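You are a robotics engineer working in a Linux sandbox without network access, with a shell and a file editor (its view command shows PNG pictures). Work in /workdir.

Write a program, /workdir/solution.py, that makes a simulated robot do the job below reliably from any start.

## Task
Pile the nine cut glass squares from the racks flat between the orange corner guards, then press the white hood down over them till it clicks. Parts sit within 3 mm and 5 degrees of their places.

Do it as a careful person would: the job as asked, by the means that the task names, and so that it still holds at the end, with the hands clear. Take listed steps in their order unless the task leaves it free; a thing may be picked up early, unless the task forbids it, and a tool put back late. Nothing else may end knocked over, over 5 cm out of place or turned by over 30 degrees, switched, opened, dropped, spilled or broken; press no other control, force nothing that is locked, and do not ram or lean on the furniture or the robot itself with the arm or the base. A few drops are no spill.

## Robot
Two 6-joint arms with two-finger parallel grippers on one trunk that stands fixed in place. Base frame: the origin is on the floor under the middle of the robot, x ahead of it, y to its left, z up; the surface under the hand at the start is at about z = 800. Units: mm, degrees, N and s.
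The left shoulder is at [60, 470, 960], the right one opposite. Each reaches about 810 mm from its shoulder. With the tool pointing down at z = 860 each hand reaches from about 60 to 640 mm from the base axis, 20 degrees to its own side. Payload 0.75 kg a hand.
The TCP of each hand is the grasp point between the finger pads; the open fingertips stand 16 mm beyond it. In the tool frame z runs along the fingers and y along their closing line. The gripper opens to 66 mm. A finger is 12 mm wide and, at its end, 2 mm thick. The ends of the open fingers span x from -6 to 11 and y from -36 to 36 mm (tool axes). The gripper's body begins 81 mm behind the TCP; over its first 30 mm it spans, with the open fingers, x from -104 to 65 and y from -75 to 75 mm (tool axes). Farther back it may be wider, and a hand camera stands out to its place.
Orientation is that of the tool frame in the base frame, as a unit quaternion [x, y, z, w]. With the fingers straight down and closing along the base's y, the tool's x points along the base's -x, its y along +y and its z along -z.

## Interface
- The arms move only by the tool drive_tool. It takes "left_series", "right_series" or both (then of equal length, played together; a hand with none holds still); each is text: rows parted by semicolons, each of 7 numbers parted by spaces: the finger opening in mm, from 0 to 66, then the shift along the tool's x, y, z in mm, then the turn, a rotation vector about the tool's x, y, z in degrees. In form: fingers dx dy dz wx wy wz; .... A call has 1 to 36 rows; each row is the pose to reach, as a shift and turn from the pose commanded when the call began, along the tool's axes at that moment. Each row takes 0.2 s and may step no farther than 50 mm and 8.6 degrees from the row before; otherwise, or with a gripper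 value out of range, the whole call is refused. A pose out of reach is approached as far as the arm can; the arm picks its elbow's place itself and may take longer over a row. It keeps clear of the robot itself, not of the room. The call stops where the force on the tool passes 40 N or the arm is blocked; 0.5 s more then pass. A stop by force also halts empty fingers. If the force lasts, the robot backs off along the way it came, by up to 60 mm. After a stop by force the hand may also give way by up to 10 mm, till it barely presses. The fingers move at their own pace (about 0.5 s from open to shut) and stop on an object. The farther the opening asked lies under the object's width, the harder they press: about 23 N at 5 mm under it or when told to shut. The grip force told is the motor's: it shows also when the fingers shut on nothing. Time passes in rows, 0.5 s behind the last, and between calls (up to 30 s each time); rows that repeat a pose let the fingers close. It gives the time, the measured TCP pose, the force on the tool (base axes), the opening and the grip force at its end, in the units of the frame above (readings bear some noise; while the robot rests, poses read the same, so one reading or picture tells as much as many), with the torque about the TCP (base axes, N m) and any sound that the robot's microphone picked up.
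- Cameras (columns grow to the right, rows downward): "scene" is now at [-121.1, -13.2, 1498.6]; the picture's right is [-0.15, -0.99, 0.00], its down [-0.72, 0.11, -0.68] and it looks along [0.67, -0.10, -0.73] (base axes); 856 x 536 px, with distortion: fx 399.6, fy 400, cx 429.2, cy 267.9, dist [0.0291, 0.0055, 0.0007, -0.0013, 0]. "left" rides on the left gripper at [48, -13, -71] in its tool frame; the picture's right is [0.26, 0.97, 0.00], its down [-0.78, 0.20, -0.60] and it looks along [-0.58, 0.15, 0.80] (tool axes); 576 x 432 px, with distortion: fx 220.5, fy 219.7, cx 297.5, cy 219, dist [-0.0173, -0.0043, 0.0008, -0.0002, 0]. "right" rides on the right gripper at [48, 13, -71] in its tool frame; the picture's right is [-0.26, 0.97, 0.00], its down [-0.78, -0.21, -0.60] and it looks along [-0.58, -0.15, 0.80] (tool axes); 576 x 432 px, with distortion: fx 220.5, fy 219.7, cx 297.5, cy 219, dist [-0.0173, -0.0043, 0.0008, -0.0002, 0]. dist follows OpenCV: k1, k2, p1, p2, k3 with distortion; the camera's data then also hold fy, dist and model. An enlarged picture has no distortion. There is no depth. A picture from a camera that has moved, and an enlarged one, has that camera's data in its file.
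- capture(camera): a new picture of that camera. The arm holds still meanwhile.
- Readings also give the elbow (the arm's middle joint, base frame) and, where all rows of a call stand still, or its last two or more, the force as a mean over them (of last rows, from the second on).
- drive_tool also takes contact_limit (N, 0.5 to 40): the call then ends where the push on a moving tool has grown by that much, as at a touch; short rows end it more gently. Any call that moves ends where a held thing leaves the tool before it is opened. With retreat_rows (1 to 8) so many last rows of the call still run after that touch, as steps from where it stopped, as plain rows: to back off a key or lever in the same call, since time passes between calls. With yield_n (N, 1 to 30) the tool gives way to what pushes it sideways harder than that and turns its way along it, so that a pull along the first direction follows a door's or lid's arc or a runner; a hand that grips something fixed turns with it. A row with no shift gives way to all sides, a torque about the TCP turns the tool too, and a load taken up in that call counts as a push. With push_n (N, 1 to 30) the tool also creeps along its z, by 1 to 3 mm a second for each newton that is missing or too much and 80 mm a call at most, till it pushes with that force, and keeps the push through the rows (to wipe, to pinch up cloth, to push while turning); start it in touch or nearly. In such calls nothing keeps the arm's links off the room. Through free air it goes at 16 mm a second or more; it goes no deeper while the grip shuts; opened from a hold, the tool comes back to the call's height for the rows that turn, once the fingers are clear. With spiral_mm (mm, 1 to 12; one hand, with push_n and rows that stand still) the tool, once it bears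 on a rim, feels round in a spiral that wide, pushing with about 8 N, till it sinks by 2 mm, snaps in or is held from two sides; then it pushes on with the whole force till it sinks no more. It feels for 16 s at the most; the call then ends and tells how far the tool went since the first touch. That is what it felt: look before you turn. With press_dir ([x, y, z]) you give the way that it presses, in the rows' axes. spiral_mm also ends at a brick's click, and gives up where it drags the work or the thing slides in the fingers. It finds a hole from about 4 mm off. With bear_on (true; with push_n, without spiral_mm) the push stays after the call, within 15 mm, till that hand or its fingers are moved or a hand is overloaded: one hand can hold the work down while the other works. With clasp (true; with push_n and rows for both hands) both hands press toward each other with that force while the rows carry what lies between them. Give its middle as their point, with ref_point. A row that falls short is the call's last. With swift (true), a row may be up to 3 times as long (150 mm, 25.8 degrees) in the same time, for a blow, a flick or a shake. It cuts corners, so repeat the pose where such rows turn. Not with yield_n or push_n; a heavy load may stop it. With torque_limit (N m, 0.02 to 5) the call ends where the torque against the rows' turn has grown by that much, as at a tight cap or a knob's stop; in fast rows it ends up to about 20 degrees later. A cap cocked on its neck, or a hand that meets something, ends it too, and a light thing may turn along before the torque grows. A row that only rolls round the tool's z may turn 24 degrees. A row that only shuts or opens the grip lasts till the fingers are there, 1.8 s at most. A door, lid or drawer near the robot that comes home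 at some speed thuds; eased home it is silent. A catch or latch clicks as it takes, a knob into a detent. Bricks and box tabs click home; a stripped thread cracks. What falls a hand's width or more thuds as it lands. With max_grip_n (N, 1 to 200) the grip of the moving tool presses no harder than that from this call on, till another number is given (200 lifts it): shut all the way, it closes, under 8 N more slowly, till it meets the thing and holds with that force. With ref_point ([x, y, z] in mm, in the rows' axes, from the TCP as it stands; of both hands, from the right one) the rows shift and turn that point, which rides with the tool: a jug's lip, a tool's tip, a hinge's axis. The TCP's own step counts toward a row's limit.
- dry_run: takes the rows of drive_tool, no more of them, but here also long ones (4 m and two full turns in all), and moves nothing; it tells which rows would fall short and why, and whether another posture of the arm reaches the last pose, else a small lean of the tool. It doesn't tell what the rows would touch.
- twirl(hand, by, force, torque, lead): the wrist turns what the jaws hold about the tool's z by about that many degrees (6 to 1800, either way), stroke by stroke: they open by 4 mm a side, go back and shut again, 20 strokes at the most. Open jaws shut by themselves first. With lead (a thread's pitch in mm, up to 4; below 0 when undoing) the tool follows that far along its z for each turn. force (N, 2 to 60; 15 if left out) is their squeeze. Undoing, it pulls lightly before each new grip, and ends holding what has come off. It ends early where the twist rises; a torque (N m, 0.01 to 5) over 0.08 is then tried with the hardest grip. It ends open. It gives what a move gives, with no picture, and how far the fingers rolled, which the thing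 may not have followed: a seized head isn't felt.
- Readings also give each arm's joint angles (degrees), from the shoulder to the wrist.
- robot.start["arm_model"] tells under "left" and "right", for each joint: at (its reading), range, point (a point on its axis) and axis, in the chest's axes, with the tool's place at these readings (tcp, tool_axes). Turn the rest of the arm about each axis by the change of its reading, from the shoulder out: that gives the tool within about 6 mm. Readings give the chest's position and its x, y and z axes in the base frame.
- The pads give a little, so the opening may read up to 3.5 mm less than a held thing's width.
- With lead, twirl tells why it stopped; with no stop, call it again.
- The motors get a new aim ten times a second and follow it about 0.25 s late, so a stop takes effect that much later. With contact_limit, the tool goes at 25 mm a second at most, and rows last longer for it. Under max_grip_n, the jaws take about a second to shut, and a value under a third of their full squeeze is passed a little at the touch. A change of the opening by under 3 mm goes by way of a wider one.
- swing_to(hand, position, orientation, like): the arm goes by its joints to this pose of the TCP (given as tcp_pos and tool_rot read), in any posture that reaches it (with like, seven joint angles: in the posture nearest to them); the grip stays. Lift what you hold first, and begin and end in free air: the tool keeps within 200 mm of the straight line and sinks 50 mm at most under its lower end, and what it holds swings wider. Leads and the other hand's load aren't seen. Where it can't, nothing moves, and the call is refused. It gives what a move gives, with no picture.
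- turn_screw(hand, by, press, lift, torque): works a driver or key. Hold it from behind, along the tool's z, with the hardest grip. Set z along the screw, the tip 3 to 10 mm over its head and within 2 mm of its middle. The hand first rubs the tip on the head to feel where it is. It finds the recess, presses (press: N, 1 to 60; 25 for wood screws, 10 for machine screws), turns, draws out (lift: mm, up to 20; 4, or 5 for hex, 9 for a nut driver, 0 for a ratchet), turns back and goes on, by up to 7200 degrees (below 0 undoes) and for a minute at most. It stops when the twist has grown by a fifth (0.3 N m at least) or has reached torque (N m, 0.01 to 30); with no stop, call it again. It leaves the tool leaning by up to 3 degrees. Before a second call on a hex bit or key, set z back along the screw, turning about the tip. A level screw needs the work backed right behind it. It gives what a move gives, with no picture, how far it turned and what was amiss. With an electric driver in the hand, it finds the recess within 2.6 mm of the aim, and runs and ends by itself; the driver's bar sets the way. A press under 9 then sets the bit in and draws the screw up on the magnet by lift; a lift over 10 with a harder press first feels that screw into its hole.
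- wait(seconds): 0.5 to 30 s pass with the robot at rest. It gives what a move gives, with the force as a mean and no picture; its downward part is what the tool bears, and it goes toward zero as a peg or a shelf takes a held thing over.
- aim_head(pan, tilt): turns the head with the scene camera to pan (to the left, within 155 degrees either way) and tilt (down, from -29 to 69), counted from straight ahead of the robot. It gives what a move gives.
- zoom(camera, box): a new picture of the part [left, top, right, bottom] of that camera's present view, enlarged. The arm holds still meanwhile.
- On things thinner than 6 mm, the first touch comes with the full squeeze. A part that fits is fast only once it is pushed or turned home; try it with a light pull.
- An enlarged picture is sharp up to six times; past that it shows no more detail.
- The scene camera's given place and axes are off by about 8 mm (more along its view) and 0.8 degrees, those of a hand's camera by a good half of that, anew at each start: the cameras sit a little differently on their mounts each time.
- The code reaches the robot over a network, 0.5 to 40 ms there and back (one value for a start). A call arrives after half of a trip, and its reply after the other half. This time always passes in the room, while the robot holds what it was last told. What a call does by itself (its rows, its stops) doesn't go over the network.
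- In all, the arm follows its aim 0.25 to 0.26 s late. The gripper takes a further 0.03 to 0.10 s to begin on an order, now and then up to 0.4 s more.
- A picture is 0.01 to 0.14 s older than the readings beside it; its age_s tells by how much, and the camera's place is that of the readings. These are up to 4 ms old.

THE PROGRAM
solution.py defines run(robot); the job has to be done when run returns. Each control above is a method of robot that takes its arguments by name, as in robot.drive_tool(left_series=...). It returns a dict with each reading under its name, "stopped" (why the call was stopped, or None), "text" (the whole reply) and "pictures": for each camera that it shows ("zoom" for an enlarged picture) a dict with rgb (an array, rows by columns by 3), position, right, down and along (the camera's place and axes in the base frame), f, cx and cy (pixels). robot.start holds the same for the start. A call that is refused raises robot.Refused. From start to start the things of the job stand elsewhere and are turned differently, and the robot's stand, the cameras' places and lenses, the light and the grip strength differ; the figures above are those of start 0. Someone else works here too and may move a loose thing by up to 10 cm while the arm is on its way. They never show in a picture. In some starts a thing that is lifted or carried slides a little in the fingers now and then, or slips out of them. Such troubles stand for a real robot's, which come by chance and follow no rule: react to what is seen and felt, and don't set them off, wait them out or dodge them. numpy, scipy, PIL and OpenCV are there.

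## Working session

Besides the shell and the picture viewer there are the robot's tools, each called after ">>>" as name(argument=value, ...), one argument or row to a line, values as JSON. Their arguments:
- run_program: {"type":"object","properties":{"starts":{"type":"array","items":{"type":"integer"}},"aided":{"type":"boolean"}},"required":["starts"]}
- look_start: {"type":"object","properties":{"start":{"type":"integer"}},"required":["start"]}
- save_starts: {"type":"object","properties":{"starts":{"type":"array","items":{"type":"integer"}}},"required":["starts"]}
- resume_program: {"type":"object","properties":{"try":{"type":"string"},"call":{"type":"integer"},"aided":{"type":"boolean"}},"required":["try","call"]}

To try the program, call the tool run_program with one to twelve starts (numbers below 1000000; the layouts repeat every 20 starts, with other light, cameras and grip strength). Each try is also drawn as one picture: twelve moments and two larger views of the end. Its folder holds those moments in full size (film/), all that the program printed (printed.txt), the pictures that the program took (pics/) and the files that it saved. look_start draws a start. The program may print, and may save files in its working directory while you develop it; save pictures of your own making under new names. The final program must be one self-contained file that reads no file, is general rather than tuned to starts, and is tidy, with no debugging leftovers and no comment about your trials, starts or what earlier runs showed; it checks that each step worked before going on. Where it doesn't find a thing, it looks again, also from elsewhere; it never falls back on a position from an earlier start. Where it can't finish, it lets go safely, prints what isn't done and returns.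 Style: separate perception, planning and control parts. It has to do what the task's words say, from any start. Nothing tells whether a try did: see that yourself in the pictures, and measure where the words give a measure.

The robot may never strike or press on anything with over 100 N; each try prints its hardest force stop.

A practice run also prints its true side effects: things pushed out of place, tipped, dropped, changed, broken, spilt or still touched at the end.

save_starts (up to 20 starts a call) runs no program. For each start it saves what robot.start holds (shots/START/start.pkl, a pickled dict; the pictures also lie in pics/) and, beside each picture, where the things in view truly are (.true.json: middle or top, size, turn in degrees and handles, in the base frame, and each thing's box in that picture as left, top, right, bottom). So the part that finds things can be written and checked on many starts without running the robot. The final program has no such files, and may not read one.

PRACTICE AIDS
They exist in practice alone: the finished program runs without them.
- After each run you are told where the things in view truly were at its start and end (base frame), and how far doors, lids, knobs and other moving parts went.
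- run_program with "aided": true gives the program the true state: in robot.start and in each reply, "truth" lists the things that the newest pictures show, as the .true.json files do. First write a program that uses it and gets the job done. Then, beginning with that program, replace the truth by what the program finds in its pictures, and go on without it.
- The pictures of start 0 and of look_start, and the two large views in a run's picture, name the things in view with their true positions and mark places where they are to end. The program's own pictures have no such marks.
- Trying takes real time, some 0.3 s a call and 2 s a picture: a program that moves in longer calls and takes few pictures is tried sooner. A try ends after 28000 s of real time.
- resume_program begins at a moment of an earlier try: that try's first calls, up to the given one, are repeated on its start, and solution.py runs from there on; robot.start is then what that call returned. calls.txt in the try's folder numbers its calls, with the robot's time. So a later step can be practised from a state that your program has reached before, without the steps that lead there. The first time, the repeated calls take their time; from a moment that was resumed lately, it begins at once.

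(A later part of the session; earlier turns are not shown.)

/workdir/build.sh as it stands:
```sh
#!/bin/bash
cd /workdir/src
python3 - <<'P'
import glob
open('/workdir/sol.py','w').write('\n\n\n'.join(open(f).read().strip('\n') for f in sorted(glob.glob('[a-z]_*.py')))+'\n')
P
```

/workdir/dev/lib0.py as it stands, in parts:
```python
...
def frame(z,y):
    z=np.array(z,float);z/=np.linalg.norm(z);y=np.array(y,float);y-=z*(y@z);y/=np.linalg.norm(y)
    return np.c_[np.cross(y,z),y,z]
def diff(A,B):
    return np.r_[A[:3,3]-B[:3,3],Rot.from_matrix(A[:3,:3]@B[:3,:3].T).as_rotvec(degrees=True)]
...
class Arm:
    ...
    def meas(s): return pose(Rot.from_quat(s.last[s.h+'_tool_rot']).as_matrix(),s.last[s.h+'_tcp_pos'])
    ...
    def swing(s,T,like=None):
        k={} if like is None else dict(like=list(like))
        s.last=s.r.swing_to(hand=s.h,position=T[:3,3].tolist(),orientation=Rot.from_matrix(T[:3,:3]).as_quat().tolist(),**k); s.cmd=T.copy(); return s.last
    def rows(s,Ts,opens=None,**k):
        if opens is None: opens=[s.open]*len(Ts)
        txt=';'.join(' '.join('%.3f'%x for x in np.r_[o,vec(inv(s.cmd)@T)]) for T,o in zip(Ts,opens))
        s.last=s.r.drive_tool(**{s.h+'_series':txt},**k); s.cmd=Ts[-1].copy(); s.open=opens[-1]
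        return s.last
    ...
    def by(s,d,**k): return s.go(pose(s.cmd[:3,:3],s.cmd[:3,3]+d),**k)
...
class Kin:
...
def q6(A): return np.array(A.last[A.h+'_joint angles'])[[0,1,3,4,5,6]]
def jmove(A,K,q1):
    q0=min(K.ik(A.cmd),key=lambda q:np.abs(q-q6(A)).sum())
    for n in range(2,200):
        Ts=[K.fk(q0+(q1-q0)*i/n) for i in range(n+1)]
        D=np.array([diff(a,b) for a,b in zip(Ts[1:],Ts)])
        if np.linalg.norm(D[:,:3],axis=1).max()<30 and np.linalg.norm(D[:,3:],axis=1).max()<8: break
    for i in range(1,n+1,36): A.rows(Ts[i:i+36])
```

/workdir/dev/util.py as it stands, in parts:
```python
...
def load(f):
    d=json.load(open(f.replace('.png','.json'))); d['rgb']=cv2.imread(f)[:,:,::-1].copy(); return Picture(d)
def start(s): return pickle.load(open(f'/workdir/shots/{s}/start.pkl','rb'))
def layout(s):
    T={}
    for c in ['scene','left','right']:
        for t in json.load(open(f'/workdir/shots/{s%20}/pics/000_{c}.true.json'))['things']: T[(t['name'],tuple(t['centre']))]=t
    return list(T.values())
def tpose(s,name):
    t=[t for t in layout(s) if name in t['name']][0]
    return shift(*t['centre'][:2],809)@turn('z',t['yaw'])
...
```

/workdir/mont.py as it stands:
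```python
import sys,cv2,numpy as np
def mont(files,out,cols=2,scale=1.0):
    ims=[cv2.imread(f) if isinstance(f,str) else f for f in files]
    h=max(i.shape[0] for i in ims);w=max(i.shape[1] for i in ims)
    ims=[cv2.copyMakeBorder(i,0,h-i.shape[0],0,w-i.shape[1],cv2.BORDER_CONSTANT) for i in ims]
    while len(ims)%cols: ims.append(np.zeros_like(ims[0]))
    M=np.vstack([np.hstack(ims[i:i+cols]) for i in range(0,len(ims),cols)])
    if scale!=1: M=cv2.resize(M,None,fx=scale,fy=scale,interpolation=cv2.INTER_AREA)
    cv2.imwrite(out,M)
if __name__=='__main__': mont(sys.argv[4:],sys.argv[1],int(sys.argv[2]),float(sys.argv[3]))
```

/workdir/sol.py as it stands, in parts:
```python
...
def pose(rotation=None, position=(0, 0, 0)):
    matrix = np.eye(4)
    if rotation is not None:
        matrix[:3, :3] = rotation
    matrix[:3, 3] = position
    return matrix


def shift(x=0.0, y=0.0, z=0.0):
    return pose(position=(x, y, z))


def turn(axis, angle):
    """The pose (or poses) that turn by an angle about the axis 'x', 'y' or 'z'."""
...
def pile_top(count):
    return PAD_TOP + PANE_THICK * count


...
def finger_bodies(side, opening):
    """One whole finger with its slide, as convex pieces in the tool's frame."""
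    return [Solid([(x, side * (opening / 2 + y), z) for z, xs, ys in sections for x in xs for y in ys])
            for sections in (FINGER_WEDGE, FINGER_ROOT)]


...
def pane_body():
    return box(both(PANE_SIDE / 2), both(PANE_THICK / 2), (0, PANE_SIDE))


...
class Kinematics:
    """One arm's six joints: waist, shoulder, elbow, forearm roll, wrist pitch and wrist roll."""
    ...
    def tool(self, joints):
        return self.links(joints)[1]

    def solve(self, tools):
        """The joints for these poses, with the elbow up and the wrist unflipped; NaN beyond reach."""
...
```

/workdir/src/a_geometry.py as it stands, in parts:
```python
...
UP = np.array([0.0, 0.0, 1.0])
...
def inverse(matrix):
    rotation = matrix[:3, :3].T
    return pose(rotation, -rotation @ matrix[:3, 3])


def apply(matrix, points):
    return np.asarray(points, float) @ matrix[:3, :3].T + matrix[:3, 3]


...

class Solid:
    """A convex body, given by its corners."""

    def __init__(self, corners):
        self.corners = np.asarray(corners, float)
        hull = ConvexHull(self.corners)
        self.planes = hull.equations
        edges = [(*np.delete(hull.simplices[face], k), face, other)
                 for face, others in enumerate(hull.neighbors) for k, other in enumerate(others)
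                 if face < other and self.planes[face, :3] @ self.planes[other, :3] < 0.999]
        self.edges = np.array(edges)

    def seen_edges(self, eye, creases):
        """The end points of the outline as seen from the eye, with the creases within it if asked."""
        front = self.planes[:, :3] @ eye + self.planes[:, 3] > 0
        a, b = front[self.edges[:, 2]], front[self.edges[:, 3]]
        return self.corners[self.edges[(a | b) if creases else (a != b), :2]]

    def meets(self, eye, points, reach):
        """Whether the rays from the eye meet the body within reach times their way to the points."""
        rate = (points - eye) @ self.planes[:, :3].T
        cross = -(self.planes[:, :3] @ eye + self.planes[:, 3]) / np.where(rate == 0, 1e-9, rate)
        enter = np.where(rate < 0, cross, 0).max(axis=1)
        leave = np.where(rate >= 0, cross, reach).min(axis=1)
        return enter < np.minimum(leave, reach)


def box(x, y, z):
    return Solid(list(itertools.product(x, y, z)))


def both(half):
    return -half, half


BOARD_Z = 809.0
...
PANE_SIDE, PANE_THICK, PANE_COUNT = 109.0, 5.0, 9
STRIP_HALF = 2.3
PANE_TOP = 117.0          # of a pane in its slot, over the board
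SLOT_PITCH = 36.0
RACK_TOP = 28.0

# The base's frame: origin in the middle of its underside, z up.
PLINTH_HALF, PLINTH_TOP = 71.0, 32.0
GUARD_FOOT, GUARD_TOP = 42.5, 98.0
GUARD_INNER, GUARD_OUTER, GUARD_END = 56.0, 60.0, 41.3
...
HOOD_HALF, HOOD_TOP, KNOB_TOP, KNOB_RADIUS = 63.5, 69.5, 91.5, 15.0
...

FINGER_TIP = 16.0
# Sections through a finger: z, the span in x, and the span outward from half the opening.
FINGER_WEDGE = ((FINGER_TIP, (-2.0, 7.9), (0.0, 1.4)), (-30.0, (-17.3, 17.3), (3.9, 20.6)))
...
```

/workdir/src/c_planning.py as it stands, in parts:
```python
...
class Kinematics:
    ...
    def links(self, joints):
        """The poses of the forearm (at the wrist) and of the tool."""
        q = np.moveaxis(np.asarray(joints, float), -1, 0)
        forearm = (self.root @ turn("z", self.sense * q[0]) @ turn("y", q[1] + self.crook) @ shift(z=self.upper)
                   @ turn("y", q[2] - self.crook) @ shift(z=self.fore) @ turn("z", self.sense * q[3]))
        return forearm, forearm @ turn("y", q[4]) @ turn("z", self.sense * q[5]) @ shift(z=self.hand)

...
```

>>> run_program(
  starts=[1,4],
  aided=true,
)

```text
start 1: the program ran to its end; ended at 187 s after 74 calls; force stops 0; side effects: none; picture: runs/012_start1/film.png
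truly, at the start (base frame, mm): square packing base middle [456.0, 107.0, 858.0], turned 159.0 degrees; cut glass square middle [391.0, 279.0, 871.0], turned -90.0 degrees; cut glass square middle [427.0, 279.0, 871.0], turned -90.0 degrees; cut glass square middle [463.0, 279.0, 871.0], turned -90.0 degrees; cut glass square middle [499.0, 279.0, 871.0], turned -90.0 degrees; cut glass square middle [535.0, 279.0, 871.0], turned -90.0 degrees; cut glass square middle [571.0, 279.0, 871.0], turned -90.0 degrees; cut glass square middle [366.0, -122.0, 871.0], turned -90.0 degrees; cut glass square middle [402.0, -121.0, 871.0], turned -90.0 degrees; cut glass square middle [438.0, -121.0, 871.0], turned -90.0 degrees; white packing hood middle [557.0, -116.0, 855.0], turned -90.0 degrees; packing board middle [481.0, 79.0, 818.0], turned -90.0 degrees; first square of the single glass strip middle [352.0, -347.0, 802.0], turned -91.0 degrees; second square of the single glass strip middle [461.0, -349.0, 802.0], turned -91.0 degrees; third square of the single glass strip middle [570.0, -351.0, 802.0], turned -91.0 degrees; leaflet middle [758.0, 28.0, 933.0], turned -88.0 degrees
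truly, at the end (base frame, mm): square packing base middle [456.0, 107.0, 858.0], turned 159.0 degrees; cut glass square middle [391.0, 279.0, 871.0], turned -90.0 degrees; cut glass square middle [427.0, 279.0, 871.0], turned -90.0 degrees; cut glass square middle [463.0, 279.0, 871.0], turned -90.0 degrees; cut glass square middle [499.0, 279.0, 871.0], turned -90.0 degrees; cut glass square middle [535.0, 279.0, 871.0], turned -90.0 degrees; cut glass square middle [571.0, 279.0, 871.0], turned -90.0 degrees; cut glass square middle [366.0, -122.0, 871.0], turned -90.0 degrees; cut glass square middle [402.0, -121.0, 871.0], turned -90.0 degrees; cut glass square middle [438.0, -121.0, 871.0], turned -90.0 degrees; white packing hood middle [557.0, -116.0, 855.0], turned -90.0 degrees; single glass square middle [358.0, -517.0, 802.0], turned -83.0 degrees; first square of the single glass strip middle [352.0, -347.0, 802.0], turned -91.0 degrees; second square of the single glass strip middle [461.0, -349.0, 802.0], turned -91.0 degrees; first square of the left glass strip middle [606.0, -688.0, 802.0], turned -90.0 degrees; third square of the single glass strip middle [570.0, -351.0, 802.0], turned -91.0 degrees
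left [-10. -12.  95.   0.  96. -10.] band [0.1  0.75 0.75 0.25 0.05 0.1 ] centre [-0.12 -0.58 -0.4   0.05 -0.06 -0.22] rep [-0.1 -0.2  0.5  0.2 -0.3  0.2] creep [0.  0.1 0.3 0.  0.  0. ]
left [ -6.  35.  29.   0. 115.  -6.] band [ 0.1   0.85  1.1   0.1  -0.1   0.1 ] centre [ 0.15 -1.4  -0.55 -0.1   0.1   0.15] rep [-0.2 -1.7  3.8  0.1 -1.8 -0.1] creep [0.  0.1 0.3 0.  0.  0. ]
left [-13.  10.  77.  12.  49. -17.] band [ 0.25  1.25  0.2  -0.05  0.2   0.3 ] centre [-0.1  -1.25 -0.48  0.22  0.    0.01] rep [ 0.1  0.1  0.  -0.3 -0.5 -0.1] creep [0.  0.2 0.2 0.  0.  0. ]
left [  8. -12. 103. -44.  81.  82.] band [-0.05  1.    0.3   0.3   0.1   0.  ] centre [ 0.04 -1.   -0.03 -0.49 -0.27  0.38] rep [ 0.1  0.6 -0.6  0.1  0.3 -0.1] creep [0.  0.2 0.3 0.1 0.1 0. ]
left [-33.  10.  78.  45. 101. -97.] band [0.2  1.   0.65 0.2  0.   0.  ] centre [-0.02 -1.18  0.12  0.41 -0.19  0.01] rep [-0.1  0.2 -0.4  0.   0.  -0.5] creep [0.1 0.1 0.3 0.  0.  0. ]
left [-21. -19. 112.   0.  88. -21.] band [0.15 0.7  0.55 0.1  0.15 0.15] centre [ 0.05 -0.57 -0.29  0.   -0.04  0.15] rep [-0.3 -0.3  0.2 -0.1 -0.3 -0.3] creep [0.1 0.2 0.2 0.  0.  0. ]
right [-10. -12.  95.   0.  96. -10.] band [ 0.    0.55  0.5   0.2   0.25 -0.05] centre [ 0.26 -0.7  -0.23 -0.1  -0.17  0.31] rep [-0.4 -0.1  0.   0.1  0.2 -0.3] creep [0.  0.1 0.2 0.2 0.1 0. ]
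right [ -6.  35.  29.   0. 115.  -6.] band [ 0.15  1.1  -0.1   0.    0.25  0.2 ] centre [-0.05 -2.21  1.07  0.1  -0.71 -0.  ] rep [ 0.1  0.6 -0.4 -0.1  0.4  0.2] creep [0.  0.2 0.  0.  0.  0. ]
right [-13.  10.  77.  12.  49. -17.] band [0.05 0.8  0.55 0.2  0.05 0.  ] centre [-0.14 -1.13 -0.28  0.33 -0.28 -0.13] rep [ 0.  -0.4  0.6 -0.1 -0.2 -0.1] creep [0.  0.1 0.1 0.  0.  0. ]
right [ -37.    1.   88.   44.  103. -102.] band [0.2  0.85 0.35 0.25 0.05 0.15] centre [ 0.06 -0.85 -0.37  0.3  -0.01 -0.03] rep [-0.2 -0.1  0.1  0.2 -0.2 -0.1] creep [0.1 0.2 0.1 0.  0.1 0. ]
right [  7.  -3.  93. -44.  81.  81.] band [0.2  0.8  0.5  0.25 0.2  0.15] centre [ 0.06 -0.89 -0.24 -0.45 -0.14  0.19] rep [ 0.1  0.2 -0.2  0.1  0.1  0.1] creep [0.1 0.1 0.2 0.1 0.1 0. ]
right [-21. -19. 112.   0.  88. -21.] band [0.15 0.7  0.4  0.15 0.35 0.25] centre [ 0.14 -0.7  -0.1   0.05 -0.05  0.24] rep [-0.3 -0.1  0.2  0.1 -0.1 -0.3] creep [0.  0.1 0.2 0.  0.  0. ]

start 4: the program ran to its end; ended at 185 s after 74 calls; force stops 0; side effects: none; picture: runs/012_start4/film.png
truly, at the start (base frame, mm): square packing base middle [457.0, -72.0, 858.0], turned 138.0 degrees; cut glass square middle [288.0, 110.0, 871.0], turned -89.0 degrees; cut glass square middle [324.0, 111.0, 871.0], turned -89.0 degrees; cut glass square middle [360.0, 112.0, 871.0], turned -89.0 degrees; cut glass square middle [396.0, 113.0, 871.0], turned -89.0 degrees; cut glass square middle [432.0, 114.0, 871.0], turned -89.0 degrees; cut glass square middle [468.0, 115.0, 871.0], turned -89.0 degrees; cut glass square middle [273.0, -290.0, 871.0], turned -89.0 degrees; cut glass square middle [309.0, -289.0, 871.0], turned -89.0 degrees; cut glass square middle [345.0, -289.0, 871.0],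 turned -89.0 degrees; white packing hood middle [459.0, -308.0, 855.0], turned -106.0 degrees; packing board middle [383.0, -88.0, 818.0], turned -89.0 degrees; second square of the single glass strip middle [361.0, -499.0, 802.0], turned -91.0 degrees; top square of the stack middle [625.0, 166.0, 973.0], turned -89.0 degrees; stacked glass square middle [624.0, 167.0, 963.0], turned -90.0 degrees; stacked glass square middle [627.0, 165.0, 968.0], turned -90.0 degrees
truly, at the end (base frame, mm): square packing base middle [457.0, -72.0, 858.0], turned 138.0 degrees; cut glass square middle [288.0, 110.0, 871.0], turned -89.0 degrees; cut glass square middle [324.0, 111.0, 871.0], turned -89.0 degrees; cut glass square middle [360.0, 112.0, 871.0], turned -89.0 degrees; cut glass square middle [396.0, 113.0, 871.0], turned -89.0 degrees; cut glass square middle [432.0, 114.0, 871.0], turned -89.0 degrees; cut glass square middle [468.0, 115.0, 871.0], turned -89.0 degrees; cut glass square middle [273.0, -290.0, 871.0], turned -89.0 degrees; cut glass square middle [309.0, -289.0, 871.0], turned -89.0 degrees; cut glass square middle [345.0, -289.0, 871.0], turned -89.0 degrees; white packing hood middle [459.0, -308.0, 855.0], turned -106.0 degrees; single glass square middle [258.0, -667.0, 802.0], turned -83.0 degrees; first square of the single glass strip middle [252.0, -497.0, 802.0], turned -91.0 degrees; second square of the single glass strip middle [361.0, -499.0, 802.0], turned -91.0 degrees; third square of the single glass strip middle [470.0, -501.0, 802.0], turned -91.0 degrees; fourth square of the single glass strip middle [579.0, -502.0, 802.0], turned -91.0 degrees
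left [-10. -12.  95.   0.  97. -10.] band [0.25 0.75 0.3  0.05 0.35 0.15] centre [-0.05 -0.97 -0.21  0.05 -0.12 -0.15] rep [-0.2  0.2 -0.2  0.   0.3  0. ] creep [0.1 0.2 0.2 0.  0.  0. ]
left [ -6.  35.  29.   0. 116.  -6.] band [ 0.2   0.6   1.05  0.2  -0.55  0.25] centre [ 0.06 -1.26 -0.5  -0.1   0.05 -0.09] rep [-0.1 -0.6  1.4  0.3 -0.8  0.4] creep [ 0.   0.1  0.5  0.  -0.1  0. ]
left [-13.  10.  77.  12.  49. -17.] band [ 0.15  0.85  0.6   0.35  0.1  -0.05] centre [ 0.02 -1.25 -0.11  0.11 -0.47 -0.22] rep [-0.1 -0.4  0.1  0.5  0.1 -0.3] creep [0.1 0.2 0.2 0.  0.  0. ]
left [  8. -12. 103. -44.  81.  82.] band [0.   0.9  0.25 0.2  0.2  0.  ] centre [ 0.12 -0.88 -0.22 -0.49  0.07  0.18] rep [-0.2  0.3 -0.1  0.  -0.3  0.1] creep [0.  0.2 0.2 0.1 0.  0. ]
left [-33.  10.  78.  45. 101. -97.] band [0.15 0.95 0.3  0.2  0.25 0.25] centre [-0.06 -1.12 -0.27  0.32 -0.02 -0.01] rep [ 0.   0.   0.1  0.  -0.1  0.1] creep [0.1 0.1 0.2 0.1 0.1 0. ]
left [-21. -19. 112.   0.  88. -21.] band [ 0.05  0.75  0.3   0.2   0.35 -0.1 ] centre [ 0.18 -0.62 -0.28  0.3  -0.1   0.13] rep [-0.1  0.  -0.1 -0.1  0.1 -0.3] creep [0.1 0.1 0.2 0.  0.1 0. ]
right [-10. -12.  95.   0.  97. -10.] band [0.2  0.8  0.6  0.1  0.05 0.05] centre [ 0.04 -0.73 -0.58 -0.1   0.06  0.09] rep [-0.3 -0.3  0.8  0.  -0.6 -0.5] creep [0.1 0.1 0.3 0.  0.1 0. ]
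right [ -6.  35.  29.   0. 116.  -6.] band [ 0.2   1.35 -0.05  0.05  0.45  0.15] centre [ 0.09 -1.45 -0.5   0.05 -0.    0.34] rep [-0.1  0.5 -1.2  0.   0.7 -0.1] creep [0.  0.2 0.2 0.  0.1 0. ]
right [-13.  10.  77.  12.  49. -17.] band [0.1  1.25 0.15 0.2  0.25 0.  ] centre [-0.1  -1.04 -0.85  0.33  0.06 -0.13] rep [ 0.1 -0.1  0.4 -0.6 -0.5  0.2] creep [0.  0.1 0.2 0.  0.1 0. ]
right [ -37.    1.   88.   44.  103. -102.] band [0.1  1.05 0.4  0.25 0.15 0.15] centre [-0.04 -1.02 -0.08  0.5  -0.08 -0.1 ] rep [ 0.   0.1 -0.1 -0.1  0.   0.1] creep [0.  0.2 0.2 0.  0.1 0.1]
right [  7.  -3.  93. -44.  81.  81.] band [0.3  1.   0.25 0.25 0.4  0.2 ] centre [-0.06 -0.87 -0.54 -0.25  0.07  0.2 ] rep [ 0.4 -0.1  0.3 -0.3  0.1  0. ] creep [0.1 0.2 0.2 0.  0.1 0. ]
right [-21. -19. 112.   0.  88. -21.] band [0.05 0.9  0.4  0.25 0.1  0.1 ] centre [ 0.12 -0.58 -0.45  0.05  0.03  0.27] rep [ 0.  -0.2  0.4 -0.1 -0.4  0. ] creep [0.  0.1 0.2 0.  0.  0. ]
```

```bash
cd /workdir; cat > solution.py <<'P'
import sys; sys.path.insert(0,'/workdir'); sys.path.insert(0,'/workdir/dev')
from sol import *
import lib0, pickle
def run(robot):
    out=[]; h='left'; sg=1
    A=lib0.Arm(robot,h); K=Kinematics(robot.start,h); K0=lib0.Kin(robot.start,h)
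    A.swing(pose(turn('y',180)[:3,:3],[300,sg*520,1150]))
    T=shift(480,520,1050)@turn('z',50)@turn('y',135); q=K.solve(T); lib0.jmove(A,K0,q)
    def rec(tag): out.append((tag,A.cmd.copy(),A.meas(),lib0.q6(A),A.last['time'],A.last['left_contact_force']))
    for i in range(6):
        for d in (1,-1):
            A.rows([K.tool(q+d*k) for k in (-1,0,1,2,2,2)]); rec('wig%d'%d)
    for i in range(8): A.rows([A.cmd]*2); rec('hold')
    for i in range(4): A.last=robot.wait(seconds=1); rec('wait')
    for i in range(12): A.by([0,1,0],hold=1); rec('y+1')
    for i in range(12): A.by([0,-1,0],hold=1); rec('y-1')
    for i in range(8): A.by([0,4,0],hold=1); rec('y+4')
    for i in range(8): A.by([0,0,-4],hold=1); rec('z-4')
    for i in range(4): A.by([0,0,-20],hold=1); rec('z-20')
    for i in range(10): A.by([0,0,4],hold=1); rec('z+4')
    pickle.dump(out,open('out.pkl','wb'))
P
cat > dev/t4.py <<'P'
from util import *
import lib0
K=Kinematics(start(1),'left')
for tag,c,m,q,t,F in pickle.load(open(sorted(glob.glob('/workdir/runs/*/out.pkl'))[-1],'rb')):
    print(tag,*['%5.1f'%v for v in lib0.diff(m,c)],'|',*['%5.2f'%v for v in K.solve(c)-K.solve(m)])
P
```

```text
(no output)
```

>>> run_program(
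  starts=[1],
  aided=true,
)

```text
start 1: the program ran to its end; ended at 90 s after 80 calls; force stops 0; side effects: none; picture: runs/013_start1/film.png
truly, at the start (base frame, mm): square packing base middle [456.0, 107.0, 858.0], turned 159.0 degrees; cut glass square middle [391.0, 279.0, 871.0], turned -90.0 degrees; cut glass square middle [427.0, 279.0, 871.0], turned -90.0 degrees; cut glass square middle [463.0, 279.0, 871.0], turned -90.0 degrees; cut glass square middle [499.0, 279.0, 871.0], turned -90.0 degrees; cut glass square middle [535.0, 279.0, 871.0], turned -90.0 degrees; cut glass square middle [571.0, 279.0, 871.0], turned -90.0 degrees; cut glass square middle [366.0, -122.0, 871.0], turned -90.0 degrees; cut glass square middle [402.0, -121.0, 871.0], turned -90.0 degrees; cut glass square middle [438.0, -121.0, 871.0], turned -90.0 degrees; white packing hood middle [557.0, -116.0, 855.0], turned -90.0 degrees; packing board middle [481.0, 79.0, 818.0], turned -90.0 degrees; first square of the single glass strip middle [352.0, -347.0, 802.0], turned -91.0 degrees; second square of the single glass strip middle [461.0, -349.0, 802.0], turned -91.0 degrees; third square of the single glass strip middle [570.0, -351.0, 802.0], turned -91.0 degrees; leaflet middle [758.0, 28.0, 933.0], turned -88.0 degrees
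truly, at the end (base frame, mm): square packing base middle [456.0, 107.0, 858.0], turned 159.0 degrees; cut glass square middle [391.0, 279.0, 871.0], turned -90.0 degrees; cut glass square middle [427.0, 279.0, 871.0], turned -90.0 degrees; cut glass square middle [463.0, 279.0, 871.0], turned -90.0 degrees; cut glass square middle [499.0, 279.0, 871.0], turned -90.0 degrees; cut glass square middle [535.0, 279.0, 871.0], turned -90.0 degrees; cut glass square middle [571.0, 279.0, 871.0], turned -90.0 degrees; cut glass square middle [366.0, -122.0, 871.0], turned -90.0 degrees; cut glass square middle [402.0, -121.0, 871.0], turned -90.0 degrees; cut glass square middle [438.0, -121.0, 871.0], turned -90.0 degrees; white packing hood middle [557.0, -116.0, 855.0], turned -90.0 degrees; packing board middle [481.0, 79.0, 818.0], turned -90.0 degrees; stacked glass square middle [724.0, 317.0, 963.0], turned -90.0 degrees; top square of the stack middle [725.0, 316.0, 973.0], turned -89.0 degrees; stacked glass square middle [724.0, 316.0, 958.0], turned -90.0 degrees; stacked glass square middle [722.0, 315.0, 938.0], turned -89.0 degrees
```

```bash
cd /workdir/dev; python3 t4.py
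```

```text
wig1   0.5  -0.2   1.0  -0.1  -0.1  -0.1 |  0.06  0.06  0.16 -0.20  0.05  0.30
wig-1   0.0  -1.2 -18.8  -0.3   2.8   0.3 | -0.00 -1.81 -0.56 -0.83 -0.38  0.24
wig1   0.2  -0.1   1.7  -0.0  -0.0  -0.1 |  0.03  0.10  0.22 -0.16 -0.14  0.35
wig-1  -0.8  -3.4 -20.0  -0.0   2.7   0.2 | -0.47 -1.72 -1.02 -0.27 -0.36 -0.51
wig1   0.8  -0.6   1.0   0.1  -0.1   0.2 | -0.13 -0.13  0.29  0.09 -0.23 -0.21
wig-1   0.6  -2.2 -20.2  -0.0   3.0   0.1 | -0.22 -2.03 -0.61 -0.53 -0.40  0.08
wig1   1.6   0.5   1.1   0.2  -0.1   0.1 |  0.04 -0.25  0.42  0.16 -0.18  0.02
wig-1   0.7  -1.4 -21.0  -0.0   2.8   0.1 | -0.07 -1.99 -0.87 -0.39 -0.01 -0.13
wig1   0.2   1.4   0.3  -0.0  -0.2   0.0 |  0.23  0.08 -0.09  0.08  0.24  0.03
wig-1   0.4  -1.8 -20.3  -0.1   3.0   0.0 | -0.09 -1.94 -0.70 -0.70 -0.22  0.26
wig1   1.0   0.2  -0.4  -0.1  -0.2   0.1 |  0.10 -0.11  0.04  0.03  0.26 -0.22
wig-1   0.0  -2.5 -19.4   0.0   3.0   0.4 | -0.36 -2.00 -0.52 -0.45 -0.77 -0.17
hold   0.4  -2.3 -18.7   0.1   2.7   0.2 | -0.30 -1.90 -0.58 -0.35 -0.50 -0.15
hold   0.5  -2.3 -18.3   0.1   2.7   0.2 | -0.30 -1.90 -0.50 -0.39 -0.55 -0.08
hold   0.7  -2.0 -17.9  -0.1   2.6   0.3 | -0.23 -1.90 -0.42 -0.48 -0.53 -0.11
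hold   0.8  -2.0 -17.5   0.0   2.6   0.2 | -0.23 -1.84 -0.47 -0.38 -0.43 -0.08
hold   0.9  -1.9 -17.4  -0.0   2.5   0.3 | -0.22 -1.87 -0.39 -0.40 -0.49 -0.13
hold   1.0  -1.9 -17.0  -0.0   2.4   0.1 | -0.19 -1.77 -0.47 -0.39 -0.29 -0.06
hold   0.8  -2.2 -16.6   0.0   2.4   0.3 | -0.31 -1.80 -0.39 -0.27 -0.56 -0.28
hold   0.8  -2.2 -16.3   0.0   2.4   0.3 | -0.31 -1.79 -0.34 -0.30 -0.59 -0.23
wait   0.9  -1.6 -15.6  -0.0   2.3   0.3 | -0.18 -1.68 -0.36 -0.35 -0.42 -0.12
wait   0.9  -1.5 -15.2  -0.0   2.3   0.3 | -0.17 -1.67 -0.30 -0.39 -0.46 -0.04
wait   0.9  -1.8 -15.1   0.0   2.2   0.2 | -0.23 -1.63 -0.36 -0.26 -0.42 -0.20
wait   0.9  -1.7 -14.8  -0.1   2.1   0.2 | -0.17 -1.57 -0.35 -0.38 -0.34 -0.09
y+1   1.2  -2.3 -14.7   0.1   2.0   0.3 | -0.35 -1.65 -0.33 -0.08 -0.46 -0.43
y+1   1.1  -2.6 -14.2  -0.0   2.0   0.2 | -0.35 -1.57 -0.29 -0.26 -0.45 -0.24
y+1   1.4  -1.7 -13.8   0.1   2.1   0.1 | -0.23 -1.61 -0.20 -0.22 -0.44 -0.01
y+1   1.7  -2.4 -13.6   0.1   2.0   0.1 | -0.31 -1.59 -0.21 -0.18 -0.36 -0.14
y+1   1.7  -1.7 -13.4   0.0   1.9   0.2 | -0.23 -1.60 -0.17 -0.16 -0.37 -0.21
y+1   1.8  -1.1 -13.2   0.1   1.9   0.3 | -0.17 -1.64 -0.11 -0.10 -0.43 -0.15
y+1   2.1  -1.5 -13.2   0.1   1.8   0.2 | -0.21 -1.62 -0.16 -0.05 -0.29 -0.28
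y+1   2.0  -0.5 -12.9   0.1   1.8   0.2 | -0.04 -1.57 -0.16 -0.11 -0.20 -0.10
y+1   1.9  -1.4 -12.9   0.1   1.8   0.2 | -0.20 -1.57 -0.16 -0.06 -0.32 -0.23
y+1   2.1  -1.7 -13.1   0.1   1.8   0.2 | -0.25 -1.62 -0.14 -0.03 -0.33 -0.30
y+1   2.2  -1.6 -13.1   0.1   1.8   0.2 | -0.24 -1.63 -0.13 -0.03 -0.32 -0.29
y+1   2.2  -1.7 -13.2   0.1   1.8   0.2 | -0.26 -1.64 -0.14 -0.00 -0.33 -0.33
y-1   2.1  -0.7 -13.2   0.1   1.8   0.2 | -0.09 -1.60 -0.18 -0.05 -0.20 -0.19
y-1   2.0   0.4 -13.2   0.1   1.8   0.2 |  0.10 -1.56 -0.23 -0.10 -0.06 -0.04
y-1   2.0   1.2 -13.2   0.1   1.8   0.2 |  0.24 -1.55 -0.24 -0.14  0.04  0.07
y-1   1.9   1.1 -12.8   0.1   1.8   0.2 |  0.23 -1.51 -0.20 -0.18 -0.02  0.12
y-1   1.5   0.6 -13.0   0.1   1.8   0.2 |  0.14 -1.46 -0.30 -0.14 -0.05  0.01
y-1   1.3   0.2 -13.0  -0.1   1.9   0.2 |  0.13 -1.42 -0.28 -0.35 -0.08  0.14
y-1   1.0   0.4 -12.9  -0.1   1.9   0.2 |  0.16 -1.36 -0.33 -0.37 -0.07  0.17
y-1   1.1  -0.1 -12.9  -0.1   1.9   0.2 |  0.08 -1.39 -0.29 -0.36 -0.13  0.11
y-1   0.7   0.1 -12.8  -0.1   1.9   0.2 |  0.11 -1.30 -0.37 -0.38 -0.11  0.14
y-1   0.8   0.0 -12.6  -0.1   1.8   0.1 |  0.14 -1.27 -0.34 -0.49 -0.04  0.22
y-1   0.7   0.3 -12.7  -0.1   1.8   0.1 |  0.20 -1.25 -0.39 -0.50  0.01  0.24
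y-1   0.2  -0.4 -12.4  -0.1   1.8   0.1 |  0.07 -1.16 -0.42 -0.50 -0.11  0.18
y+4   0.2  -2.9 -12.1  -0.1   1.8   0.3 | -0.42 -1.28 -0.24 -0.32 -0.64 -0.25
y+4   1.1  -2.0 -11.7   0.1   1.6   0.3 | -0.36 -1.39 -0.19  0.04 -0.52 -0.47
y+4   1.6  -2.0 -11.6   0.1   1.7   0.3 | -0.35 -1.51  0.01 -0.07 -0.64 -0.32
y+4   2.1  -1.3 -11.7   0.1   1.7   0.2 | -0.24 -1.52 -0.05  0.07 -0.40 -0.29
y+4   2.2  -1.1 -11.5   0.1   1.7   0.2 | -0.22 -1.53 -0.01  0.07 -0.41 -0.24
y+4   3.0  -1.9 -11.3   0.1   1.5   0.2 | -0.34 -1.62  0.12  0.12 -0.42 -0.48
y+4   2.9  -1.7 -11.4   0.1   1.5   0.2 | -0.31 -1.57  0.03  0.16 -0.33 -0.40
y+4   2.8  -1.4 -11.9  -0.1   1.7   0.2 | -0.24 -1.67  0.17 -0.11 -0.49 -0.17
z-4   2.2  -1.5 -10.7  -0.1   1.7   0.1 | -0.20 -1.46  0.18 -0.33 -0.49  0.16
z-4   2.0  -1.3  -9.5  -0.0   1.5   0.2 | -0.23 -1.35  0.18 -0.15 -0.49 -0.08
z-4   1.6  -1.4  -8.3  -0.2   1.4   0.1 | -0.15 -1.16  0.24 -0.50 -0.45  0.25
z-4   1.8  -1.4  -6.4  -0.2   1.0   0.1 | -0.16 -0.98  0.26 -0.34 -0.31  0.12
z-4   1.2  -1.3  -5.5  -0.2   0.9   0.2 | -0.18 -0.86  0.29 -0.38 -0.48  0.09
z-4   0.8  -1.4  -4.1  -0.2   0.9   0.2 | -0.21 -0.69  0.33 -0.41 -0.57  0.18
z-4  -0.3  -1.2  -4.0  -0.1   0.6   0.2 | -0.24 -0.43 -0.07 -0.05 -0.37 -0.22
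z-4  -0.7  -0.9  -1.7  -0.1   0.5   0.4 | -0.23 -0.29  0.23 -0.30 -0.75 -0.03
z-20  -1.7  -0.8  -0.4  -0.0   0.2   0.3 | -0.22  0.12 -0.14 -0.06 -0.46 -0.21
z-20  -1.2  -0.4  -0.6  -0.2   0.2   0.5 | -0.15 -0.05  0.09 -0.34 -0.58 -0.10
z-20  -0.6  -0.5  -0.5  -0.1   0.2   0.4 | -0.17 -0.11  0.12 -0.23 -0.47 -0.12
z-20  -1.1  -0.7   0.2  -0.0   0.2   0.3 | -0.20  0.07  0.04 -0.37 -0.48  0.13
z+4  -1.8  -0.8  -4.7  -0.1   0.6   0.1 | -0.13 -0.32 -0.35 -0.11 -0.08 -0.24
z+4  -3.7  -1.1 -10.2  -0.0   1.4   0.2 | -0.26 -0.79 -0.69 -0.05 -0.31 -0.37
z+4  -4.2  -1.3 -14.3  -0.0   1.9   0.0 | -0.22 -1.14 -0.97  0.06 -0.04 -0.37
z+4  -3.8  -1.0 -16.5  -0.0   2.2   0.1 | -0.19 -1.48 -0.94  0.12 -0.04 -0.49
z+4  -3.1  -1.0 -18.6  -0.0   2.4   0.1 | -0.18 -1.84 -0.82  0.07 -0.06 -0.47
z+4  -2.9  -1.2 -20.3  -0.0   2.6   0.0 | -0.17 -2.00 -0.92  0.14  0.10 -0.50
z+4  -2.9  -1.3 -20.4   0.0   2.6   0.1 | -0.24 -2.02 -0.94  0.23 -0.02 -0.59
z+4  -3.1  -0.9 -20.8   0.1   2.7   0.2 | -0.22 -2.07 -0.92  0.16 -0.17 -0.57
z+4  -2.4  -1.1 -19.9   0.1   2.7   0.2 | -0.25 -2.07 -0.71 -0.01 -0.31 -0.36
z+4  -2.0  -0.9 -19.6   0.1   2.7   0.2 | -0.21 -2.08 -0.63 -0.07 -0.32 -0.25
```

```bash
cd /workdir; python3 - <<'P'
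s=open('src/a_geometry.py').read()
i=s.index('class Solid')
head=s[:i]
head=head.replace('''class Solid''','')
head+='''def line(start, end, count=12):
    """Poses on the straight way from one pose to another, without the first."""
    spin = Rotation.from_matrix(start[:3, :3].T @ end[:3, :3]).as_rotvec()
    return np.array([pose(start[:3, :3] @ Rotation.from_rotvec(share * spin).as_matrix(),
                          start[:3, 3] + share * (end[:3, 3] - start[:3, 3]))
                     for share in np.arange(1, count + 1) / count])


'''
body=s[i:]
body=body.replace('''    def meets(self''','''    def along_edges(self, spacing):
        """The corners, and points between them on every edge."""
        ends = self.corners[self.edges[:, :2]]
        return np.vstack([self.corners] + [np.linspace(a, b, int(np.linalg.norm(b - a) / spacing) + 2)[1:-1]
                                           for a, b in ends])

    def meets(self''')
body=body.replace('''PANE_TOP = 117.0          # of a pane in its slot, over the board
SLOT_PITCH = 36.0
RACK_TOP = 28.0
''','''FLAT = pose([[0, 0, 1], [1, 0, 0], [0, 1, 0]])      # a pane on its back, its upper edge toward -x

# The board's frame: origin in the middle of its top, x away from the robot, z up.
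PANE_TOP, RACK_TOP = 117.0, 28.0
RACKS = {"left": [(x, 200.0) for x in (-90.0, -54.0, -18.0, 18.0, 54.0, 90.0)],
         "right": [(x, -200.0) for x in (-116.0, -80.0, -44.0)]}
''')
body=body.replace('''FINGER_TIP = 16.0
''','''# The tool's frame: origin at the TCP, z along the fingers, y along their closing line.
FINGER_TIP, WIDE_OPEN = 16.0, 66.0
''')
body+='''
GRIPPER_BODY = (((-22, 36), both(75), (-111, -81)), ((-104, -22), both(25), (-125, -81)),
                ((32, 65), both(30), (-100, -71)))
'''
open('src/a_geometry.py','w').write(head+body)
P
cat >> src/c_planning.py <<'P'

    def slack(self, joints):
        """How far these postures keep from the joints' limits, full stretch and a straight wrist."""
        joints = np.asarray(joints)
        to_limits = np.minimum(joints - self.limits[:, 0], self.limits[:, 1] - joints).min(axis=-1)
        slack = np.minimum(to_limits, np.minimum(0.5 * (joints[..., 2] - self.crook - 10), joints[..., 4] - 12))
        return np.nan_to_num(slack, nan=-99.0)


def gripper_points(opening):
    solids = [solid for side in (-1, 1) for solid in finger_bodies(side, opening)]
    return np.vstack([solid.along_edges(25) for solid in solids + [box(*spans) for spans in GRIPPER_BODY]])


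def carrying(solid, held, opening):
    """Points on the gripper and on what it holds, in the tool's frame."""
    return np.vstack([gripper_points(opening), apply(held, solid.along_edges(25))])


class Room:
    """Where the things stand, as the scene camera sees them, and how far the job has got."""

    def __init__(self, board, base, hood):
        self.board, self.base, self.hood = board, base, hood
        self.racked = {rack: list(slots) for rack, slots in RACKS.items()}
        self.piled = 0

    def obstacles(self):
        """Boxes by name, each as a pose and its spans."""
        found = {"table": (np.eye(4), both(2000), both(2000), (0, BOARD_Z)),
                 "behind": (self.board, (170, 600), both(450), (0, 262)),
                 "plinth": (self.base, both(PLINTH_HALF), both(PLINTH_HALF), (0, pile_top(self.piled)))}
        for angle in (0, 90, 180, 270):
            found["guard", angle] = (self.base @ turn("z", angle), (GUARD_END, GUARD_OUTER),
                                     (GUARD_END, GUARD_OUTER), (0, GUARD_TOP))
        if self.hood is not None:
            found["hood"] = (self.hood, both(HOOD_HALF), both(HOOD_HALF), (0, HOOD_TOP))
            found["knob"] = (self.hood, both(KNOB_RADIUS), both(KNOB_RADIUS), (0, KNOB_TOP))
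        for rack, slots in RACKS.items():
            (first, y), (last, _) = slots[0], slots[-1]
            found["rack", rack] = (self.board, (first - 25, last + 25), (y - 60, y + 60), (0, RACK_TOP))
            for x, y in self.racked[rack]:
                found["pane", (x, y)] = (self.board @ shift(x, y), both(PANE_THICK / 2), both(PANE_SIDE / 2), (0, PANE_TOP))
        return found

    def clearance(self, kinematics, joints, points, skip=()):
        """The least gap of the arm, and of these points on its tool, to the things not skipped."""
        forearm, tool = kinematics.links(joints)
        place = lambda poses, local: local @ np.swapaxes(poses[..., :3, :3], -1, -2) + poses[..., None, :3, 3]
        balls = [place(tool, np.outer((-135, -170), UP)), place(forearm, np.outer(-np.arange(0, 301, 50), UP))]
        centres = np.concatenate([place(tool, points), *balls], axis=-2)
        radii = np.r_[np.zeros(len(points)), np.full(centres.shape[-2] - len(points), 45.0)]
        least = np.inf
        for name, (placed, *spans) in self.obstacles().items():
            if name in skip or name[0] in skip:
                continue
            low, high = np.transpose(spans)
            beyond = np.abs(apply(inverse(placed), centres) - (low + high) / 2) - (high - low) / 2
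            gaps = np.linalg.norm(np.maximum(beyond, 0), axis=-1) + np.minimum(beyond.max(axis=-1), 0)
            least = np.minimum(least, (gaps - radii).min(axis=-1))
        return least


def plan_route(room, kinematics, start, goal, points, margin=25.0):
    """Postures from one to another through free air: directly, or by way of a third. None if there is no way."""
    needed = min(margin, room.clearance(kinematics, np.array([start, goal]), points).min() - 2)
    random = np.random.default_rng(0)
    share = np.linspace(0, 1, 25)[:, None]
    for spread in np.r_[0, np.linspace(3, 40, 200)]:
        bulge = spread * random.normal(size=6) * (0.5, 1, 1, 1, 1, 0.5)
        route = start + share * (goal - start) + 4 * share * (1 - share) * bulge
        if (kinematics.slack(route).min() >= min(3, kinematics.slack(route[[0, -1]]).min())
                and room.clearance(kinematics, route, points).min() >= needed):
            return route
    return None


def pane_in_slot(slot):
    return shift(*slot, PANE_TOP) @ turn("y", 90) @ FLAT


def pane_leaning(tilt, height, gap=0.0):
    """A pane in the base's frame that leans back from the guards at +x, its lowest edge at this height."""
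    ahead = GUARD_INNER - PANE_THICK * np.sin(np.radians(tilt)) - gap
    return shift(ahead, 0, height) @ turn("y", tilt) @ FLAT @ shift(0, PANE_THICK / 2, -PANE_SIDE)


class Pick(namedtuple("Pick", "slot flip lean drift")):
    """A pinch on a pane's upper edge. The tool leans in the pane's plane, and drifts to the robot as it lifts."""

    OPENING, DEPTH = 24.0, 20.0

    @property
    def held(self):
        """The pane in the tool's frame."""
        return inverse(shift(z=self.DEPTH) @ turn("y", self.lean) @ shift(z=-FINGER_TIP))

    def tool(self, board, back=0.0):
        return board @ pane_in_slot(self.slot) @ turn("z", self.flip) @ inverse(self.held) @ shift(z=-back)

    def lift(self, board):
        return np.array([self.tool(board @ shift(-self.drift * share, 0, height))
                         for share, height in ((0, 40), (0.5, 95), (1, 150))])

    def key_poses(self, board):
        return np.array([self.tool(board, back) for back in (110, 50, 0)] + list(self.lift(board)))


class Lay(namedtuple("Lay", "side flip tilt")):
    """A pane is stood against the two far guards, let go, and eased down on the lower finger.

    The poses are the tool's, for a base at this pose and a pane that lies at held in the tool's frame.
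    """

    ABOVE, ENTRY = 150.0, GUARD_TOP + 8      # heights of the pane's lowest edge on the way in
    REST, TIP_GAP, PULL = 13.0, 3.0, 14.0    # the edge's place up the finger, the tip's gap to the pile, its way out

    def around(self, base, held, pane):
        return base @ turn("z", self.side) @ pane @ turn("z", self.flip) @ inverse(held)

    def holding(self, base, held, height, gap):
        return self.around(base, held, pane_leaning(self.tilt, height, gap))

    def lowering(self, base, held, piled):
        """With the jaws wide open: down along the arc of the pane's near edge."""
        tip = apply(inverse(held), [(x, 0, FINGER_TIP) for x in FINGER_WEDGE[0][1]])[:, 2].mean()
        to_pane = turn("y", self.tilt) @ FLAT @ shift(0, WIDE_OPEN / 2 + 0.085 * self.REST, self.REST - tip)
        first = self.tilt - np.degrees(np.arcsin((WIDE_OPEN - PANE_THICK) / 2 / PANE_SIDE))
        last = np.degrees(np.arcsin((self.TIP_GAP + (self.REST + 2) * np.sin(np.radians(self.tilt))) / PANE_SIDE))
        edges = [apply(pane_leaning(angle, pile_top(piled)), (0, -PANE_THICK / 2, 0))
                 for angle in np.linspace(first, last, 12)]
        return np.array([self.around(base, held, shift(*edge) @ to_pane) for edge in edges])

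    def away(self, base, tool, back, up):
        """The tool's pose, drawn back from the base and raised."""
        side = base @ turn("z", self.side)
        return side @ shift(-back, 0, up) @ inverse(side) @ tool

    def key_poses(self, base, held, piled):
        shut = [self.holding(base, held, height, gap) for height, gap in ((self.ABOVE, 15), (self.ENTRY, 4), (pile_top(piled), 0))]
        arc = self.lowering(base, held, piled)
        out = [self.away(base, arc[-1], self.PULL, up) for up in (0, 110)]
        return np.array(shut + list(arc[[5, -1]]) + out)


def shortfall(value, wanted):
    return max(wanted - value, 0.0)


def rate_picks(room, kinematics, slot, board):
    """The feasible pinches on a pane, each with its cost and its last posture."""
    fingers = gripper_points(Pick.OPENING)
    for flip, lean, drift in itertools.product((0, 180), (0, -15, 15, -30, 30, -45, 45), (0, 70)):
        pick = Pick(slot, flip, lean, drift)
        joints = kinematics.solve(pick.key_poses(board))
        slack = kinematics.slack(joints).min()
        if slack < 2 or np.abs(np.diff(joints, axis=0)).max() > 60:
            continue
        ideal = kinematics.solve(pick.key_poses(room.board))
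        skip = [("pane", slot)]
        clearance = min(room.clearance(kinematics, ideal[:3], fingers, skip).min(),
                        room.clearance(kinematics, ideal[3:], carrying(pane_body(), pick.held, PANE_THICK), skip).min())
        if clearance > 6:
            yield 2 * shortfall(slack, 16) + abs(lean) / 3 + drift / 35 + shortfall(clearance, 10), pick, joints[-1]


def rate_lays(room, kinematics, held, base):
    """The feasible ways to lay a pane that is held so, each with its cost and its first posture."""
    shut, wide = carrying(pane_body(), held, PANE_THICK), gripper_points(WIDE_OPEN)
    for side, flip, tilt in itertools.product((0, 90, 180, 270), (0, 180), (45, 52, 60, 66, 72)):
        lay = Lay(side, flip, tilt)
        joints = kinematics.solve(lay.key_poses(base, held, room.piled))
        slack = kinematics.slack(joints).min()
        if slack < 2 or np.abs(np.diff(joints, axis=0)).max() > 60:
            continue
        ideal = kinematics.solve(lay.key_poses(room.base, held, room.piled))
        clearance = min(room.clearance(kinematics, ideal[:3], shut, ("plinth", "guard")).min(),
                        room.clearance(kinematics, ideal[2:], wide, ("plinth",)).min())
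        if clearance > 6:
            camera_above = (flip == 0) == (kinematics.sense > 0)
            cost = 2 * shortfall(slack, 16) + abs(tilt - 60) / 3 + 1.5 * shortfall(clearance, 18) + 4 * camera_above
            yield cost, lay, joints[0]


def plan_pane(room, kinematics, slot, board, base):
    """The best pick and lay of one pane by one arm, with their cost; None if there is none."""
    lays, plans = {}, []
    for cost, pick, lifted in rate_picks(room, kinematics, slot, board):
        if pick.lean not in lays:
            lays[pick.lean] = list(rate_lays(room, kinematics, pick.held, base))
        plans += [(cost + more + np.abs(above - lifted).max() / 40, pick, lay) for more, lay, above in lays[pick.lean]]
    return min(plans, default=None)
P
./build.sh
cat >> dev/util.py <<'P'
def troom(s):
    b=tpose(s,'board')@turn('z',90); P=np.array([t['centre'][:2] for t in layout(s) if t['name']=='cut glass square'])
    L=apply(inverse(b),np.c_[P,np.zeros(len(P))])[:,:2]; S=np.array(RACKS['left']+RACKS['right'])
    d=np.mean([l-S[np.argmin(np.linalg.norm(S-l,axis=1))] for l in L],axis=0)
    return Room(b@shift(*d),tpose(s,'base'),tpose(s,'hood'))
P
cat > dev/t5.py <<'P'
from util import *
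for s in range(20):
    R=troom(s); K={h:Kinematics(start(s),h) for h in RACKS}; out=[]; t=time.time()
    for h in RACKS:
        for i,slot in enumerate(RACKS[h]):
            if i in (0,len(RACKS[h])-1):
                p=plan_pane(R,K[h],slot,R.board,R.base); o=''
                if p is None: p=plan_pane(R,K['left' if h=='right' else 'right'],slot,R.board,R.base); o='X'
                out.append('none' if p is None else o+'%2.0f f%d b%d d%d s%d f%d t%d'%(p[0],*p[1][1:],*p[2]))
            R.racked[h].remove(slot); R.piled+=1
    print(s,' | '.join(out),round(time.time()-t,1))
P
cd dev; python3 t5.py
```

```text
0  4 f0 b0 d0 s180 f0 t52 | none |  2 f180 b0 d0 s270 f180 t60 |  2 f180 b0 d0 s270 f180 t60 5.2
1  1 f0 b0 d0 s180 f0 t60 | none | 15 f0 b0 d0 s270 f0 t45 | 21 f0 b15 d0 s270 f180 t45 3.5
2 14 f0 b0 d0 s0 f0 t45 | none |  2 f180 b0 d0 s90 f180 t60 |  1 f180 b0 d0 s90 f180 t60 3.4
3  2 f0 b0 d0 s90 f0 t60 | none | 18 f0 b15 d0 s180 f180 t45 | 14 f180 b0 d70 s180 f180 t45 3.8
4 23 f0 b-15 d0 s180 f180 t45 | none |  2 f180 b0 d0 s270 f180 t60 |  2 f180 b0 d0 s270 f180 t60 3.9
5 13 f0 b0 d0 s90 f0 t52 | none | 32 f180 b-15 d0 s90 f180 t45 | 33 f180 b-30 d0 s90 f180 t45 3.5
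6  9 f0 b0 d0 s270 f0 t60 | none |  1 f180 b0 d0 s0 f180 t60 |  1 f180 b0 d0 s0 f180 t60 4.5
7 12 f0 b15 d0 s90 f0 t60 | none |  1 f180 b0 d0 s180 f180 t60 |  1 f180 b0 d0 s180 f180 t60 4.4
8  1 f0 b0 d0 s270 f0 t60 | none |  4 f180 b0 d0 s270 f180 t52 |  3 f180 b0 d0 s0 f180 t66 3.7
9 11 f0 b0 d0 s0 f0 t45 | none | X29 f0 b-30 d70 s0 f0 t72 | X39 f0 b-45 d70 s270 f180 t66 3.6
10  3 f0 b0 d0 s270 f0 t52 | none |  2 f180 b0 d0 s0 f180 t60 |  2 f180 b0 d0 s0 f180 t60 3.8
11  1 f0 b0 d0 s90 f0 t60 | none |  6 f180 b0 d0 s180 f180 t52 |  4 f180 b0 d0 s180 f180 t52 4.8
12  1 f0 b0 d0 s180 f0 t60 | none | X35 f0 b-30 d70 s270 f0 t66 | X33 f0 b-45 d70 s180 f0 t66 4.5
13  1 f0 b0 d0 s90 f0 t60 | none |  5 f180 b0 d0 s180 f180 t60 |  5 f180 b0 d0 s180 f180 t60 5.0
14  2 f0 b0 d0 s180 f0 t60 | none |  1 f180 b0 d0 s270 f180 t60 |  1 f180 b0 d0 s270 f180 t60 5.2
15  1 f0 b0 d0 s0 f0 t60 | none |  8 f180 b0 d0 s90 f180 t60 |  4 f180 b0 d0 s90 f180 t52 6.4
16  3 f0 b0 d0 s0 f0 t52 | none | 10 f180 b15 d0 s90 f180 t52 | 10 f180 b15 d0 s90 f180 t52 4.8
17  5 f180 b0 d0 s90 f180 t60 | none |  1 f180 b0 d0 s180 f180 t60 |  1 f180 b0 d0 s180 f180 t60 6.4
18 none | none | none | none 3.4
19 30 f0 b-15 d0 s0 f0 t45 | none |  1 f180 b0 d0 s0 f180 t60 |  1 f180 b0 d0 s0 f180 t60 3.6
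```

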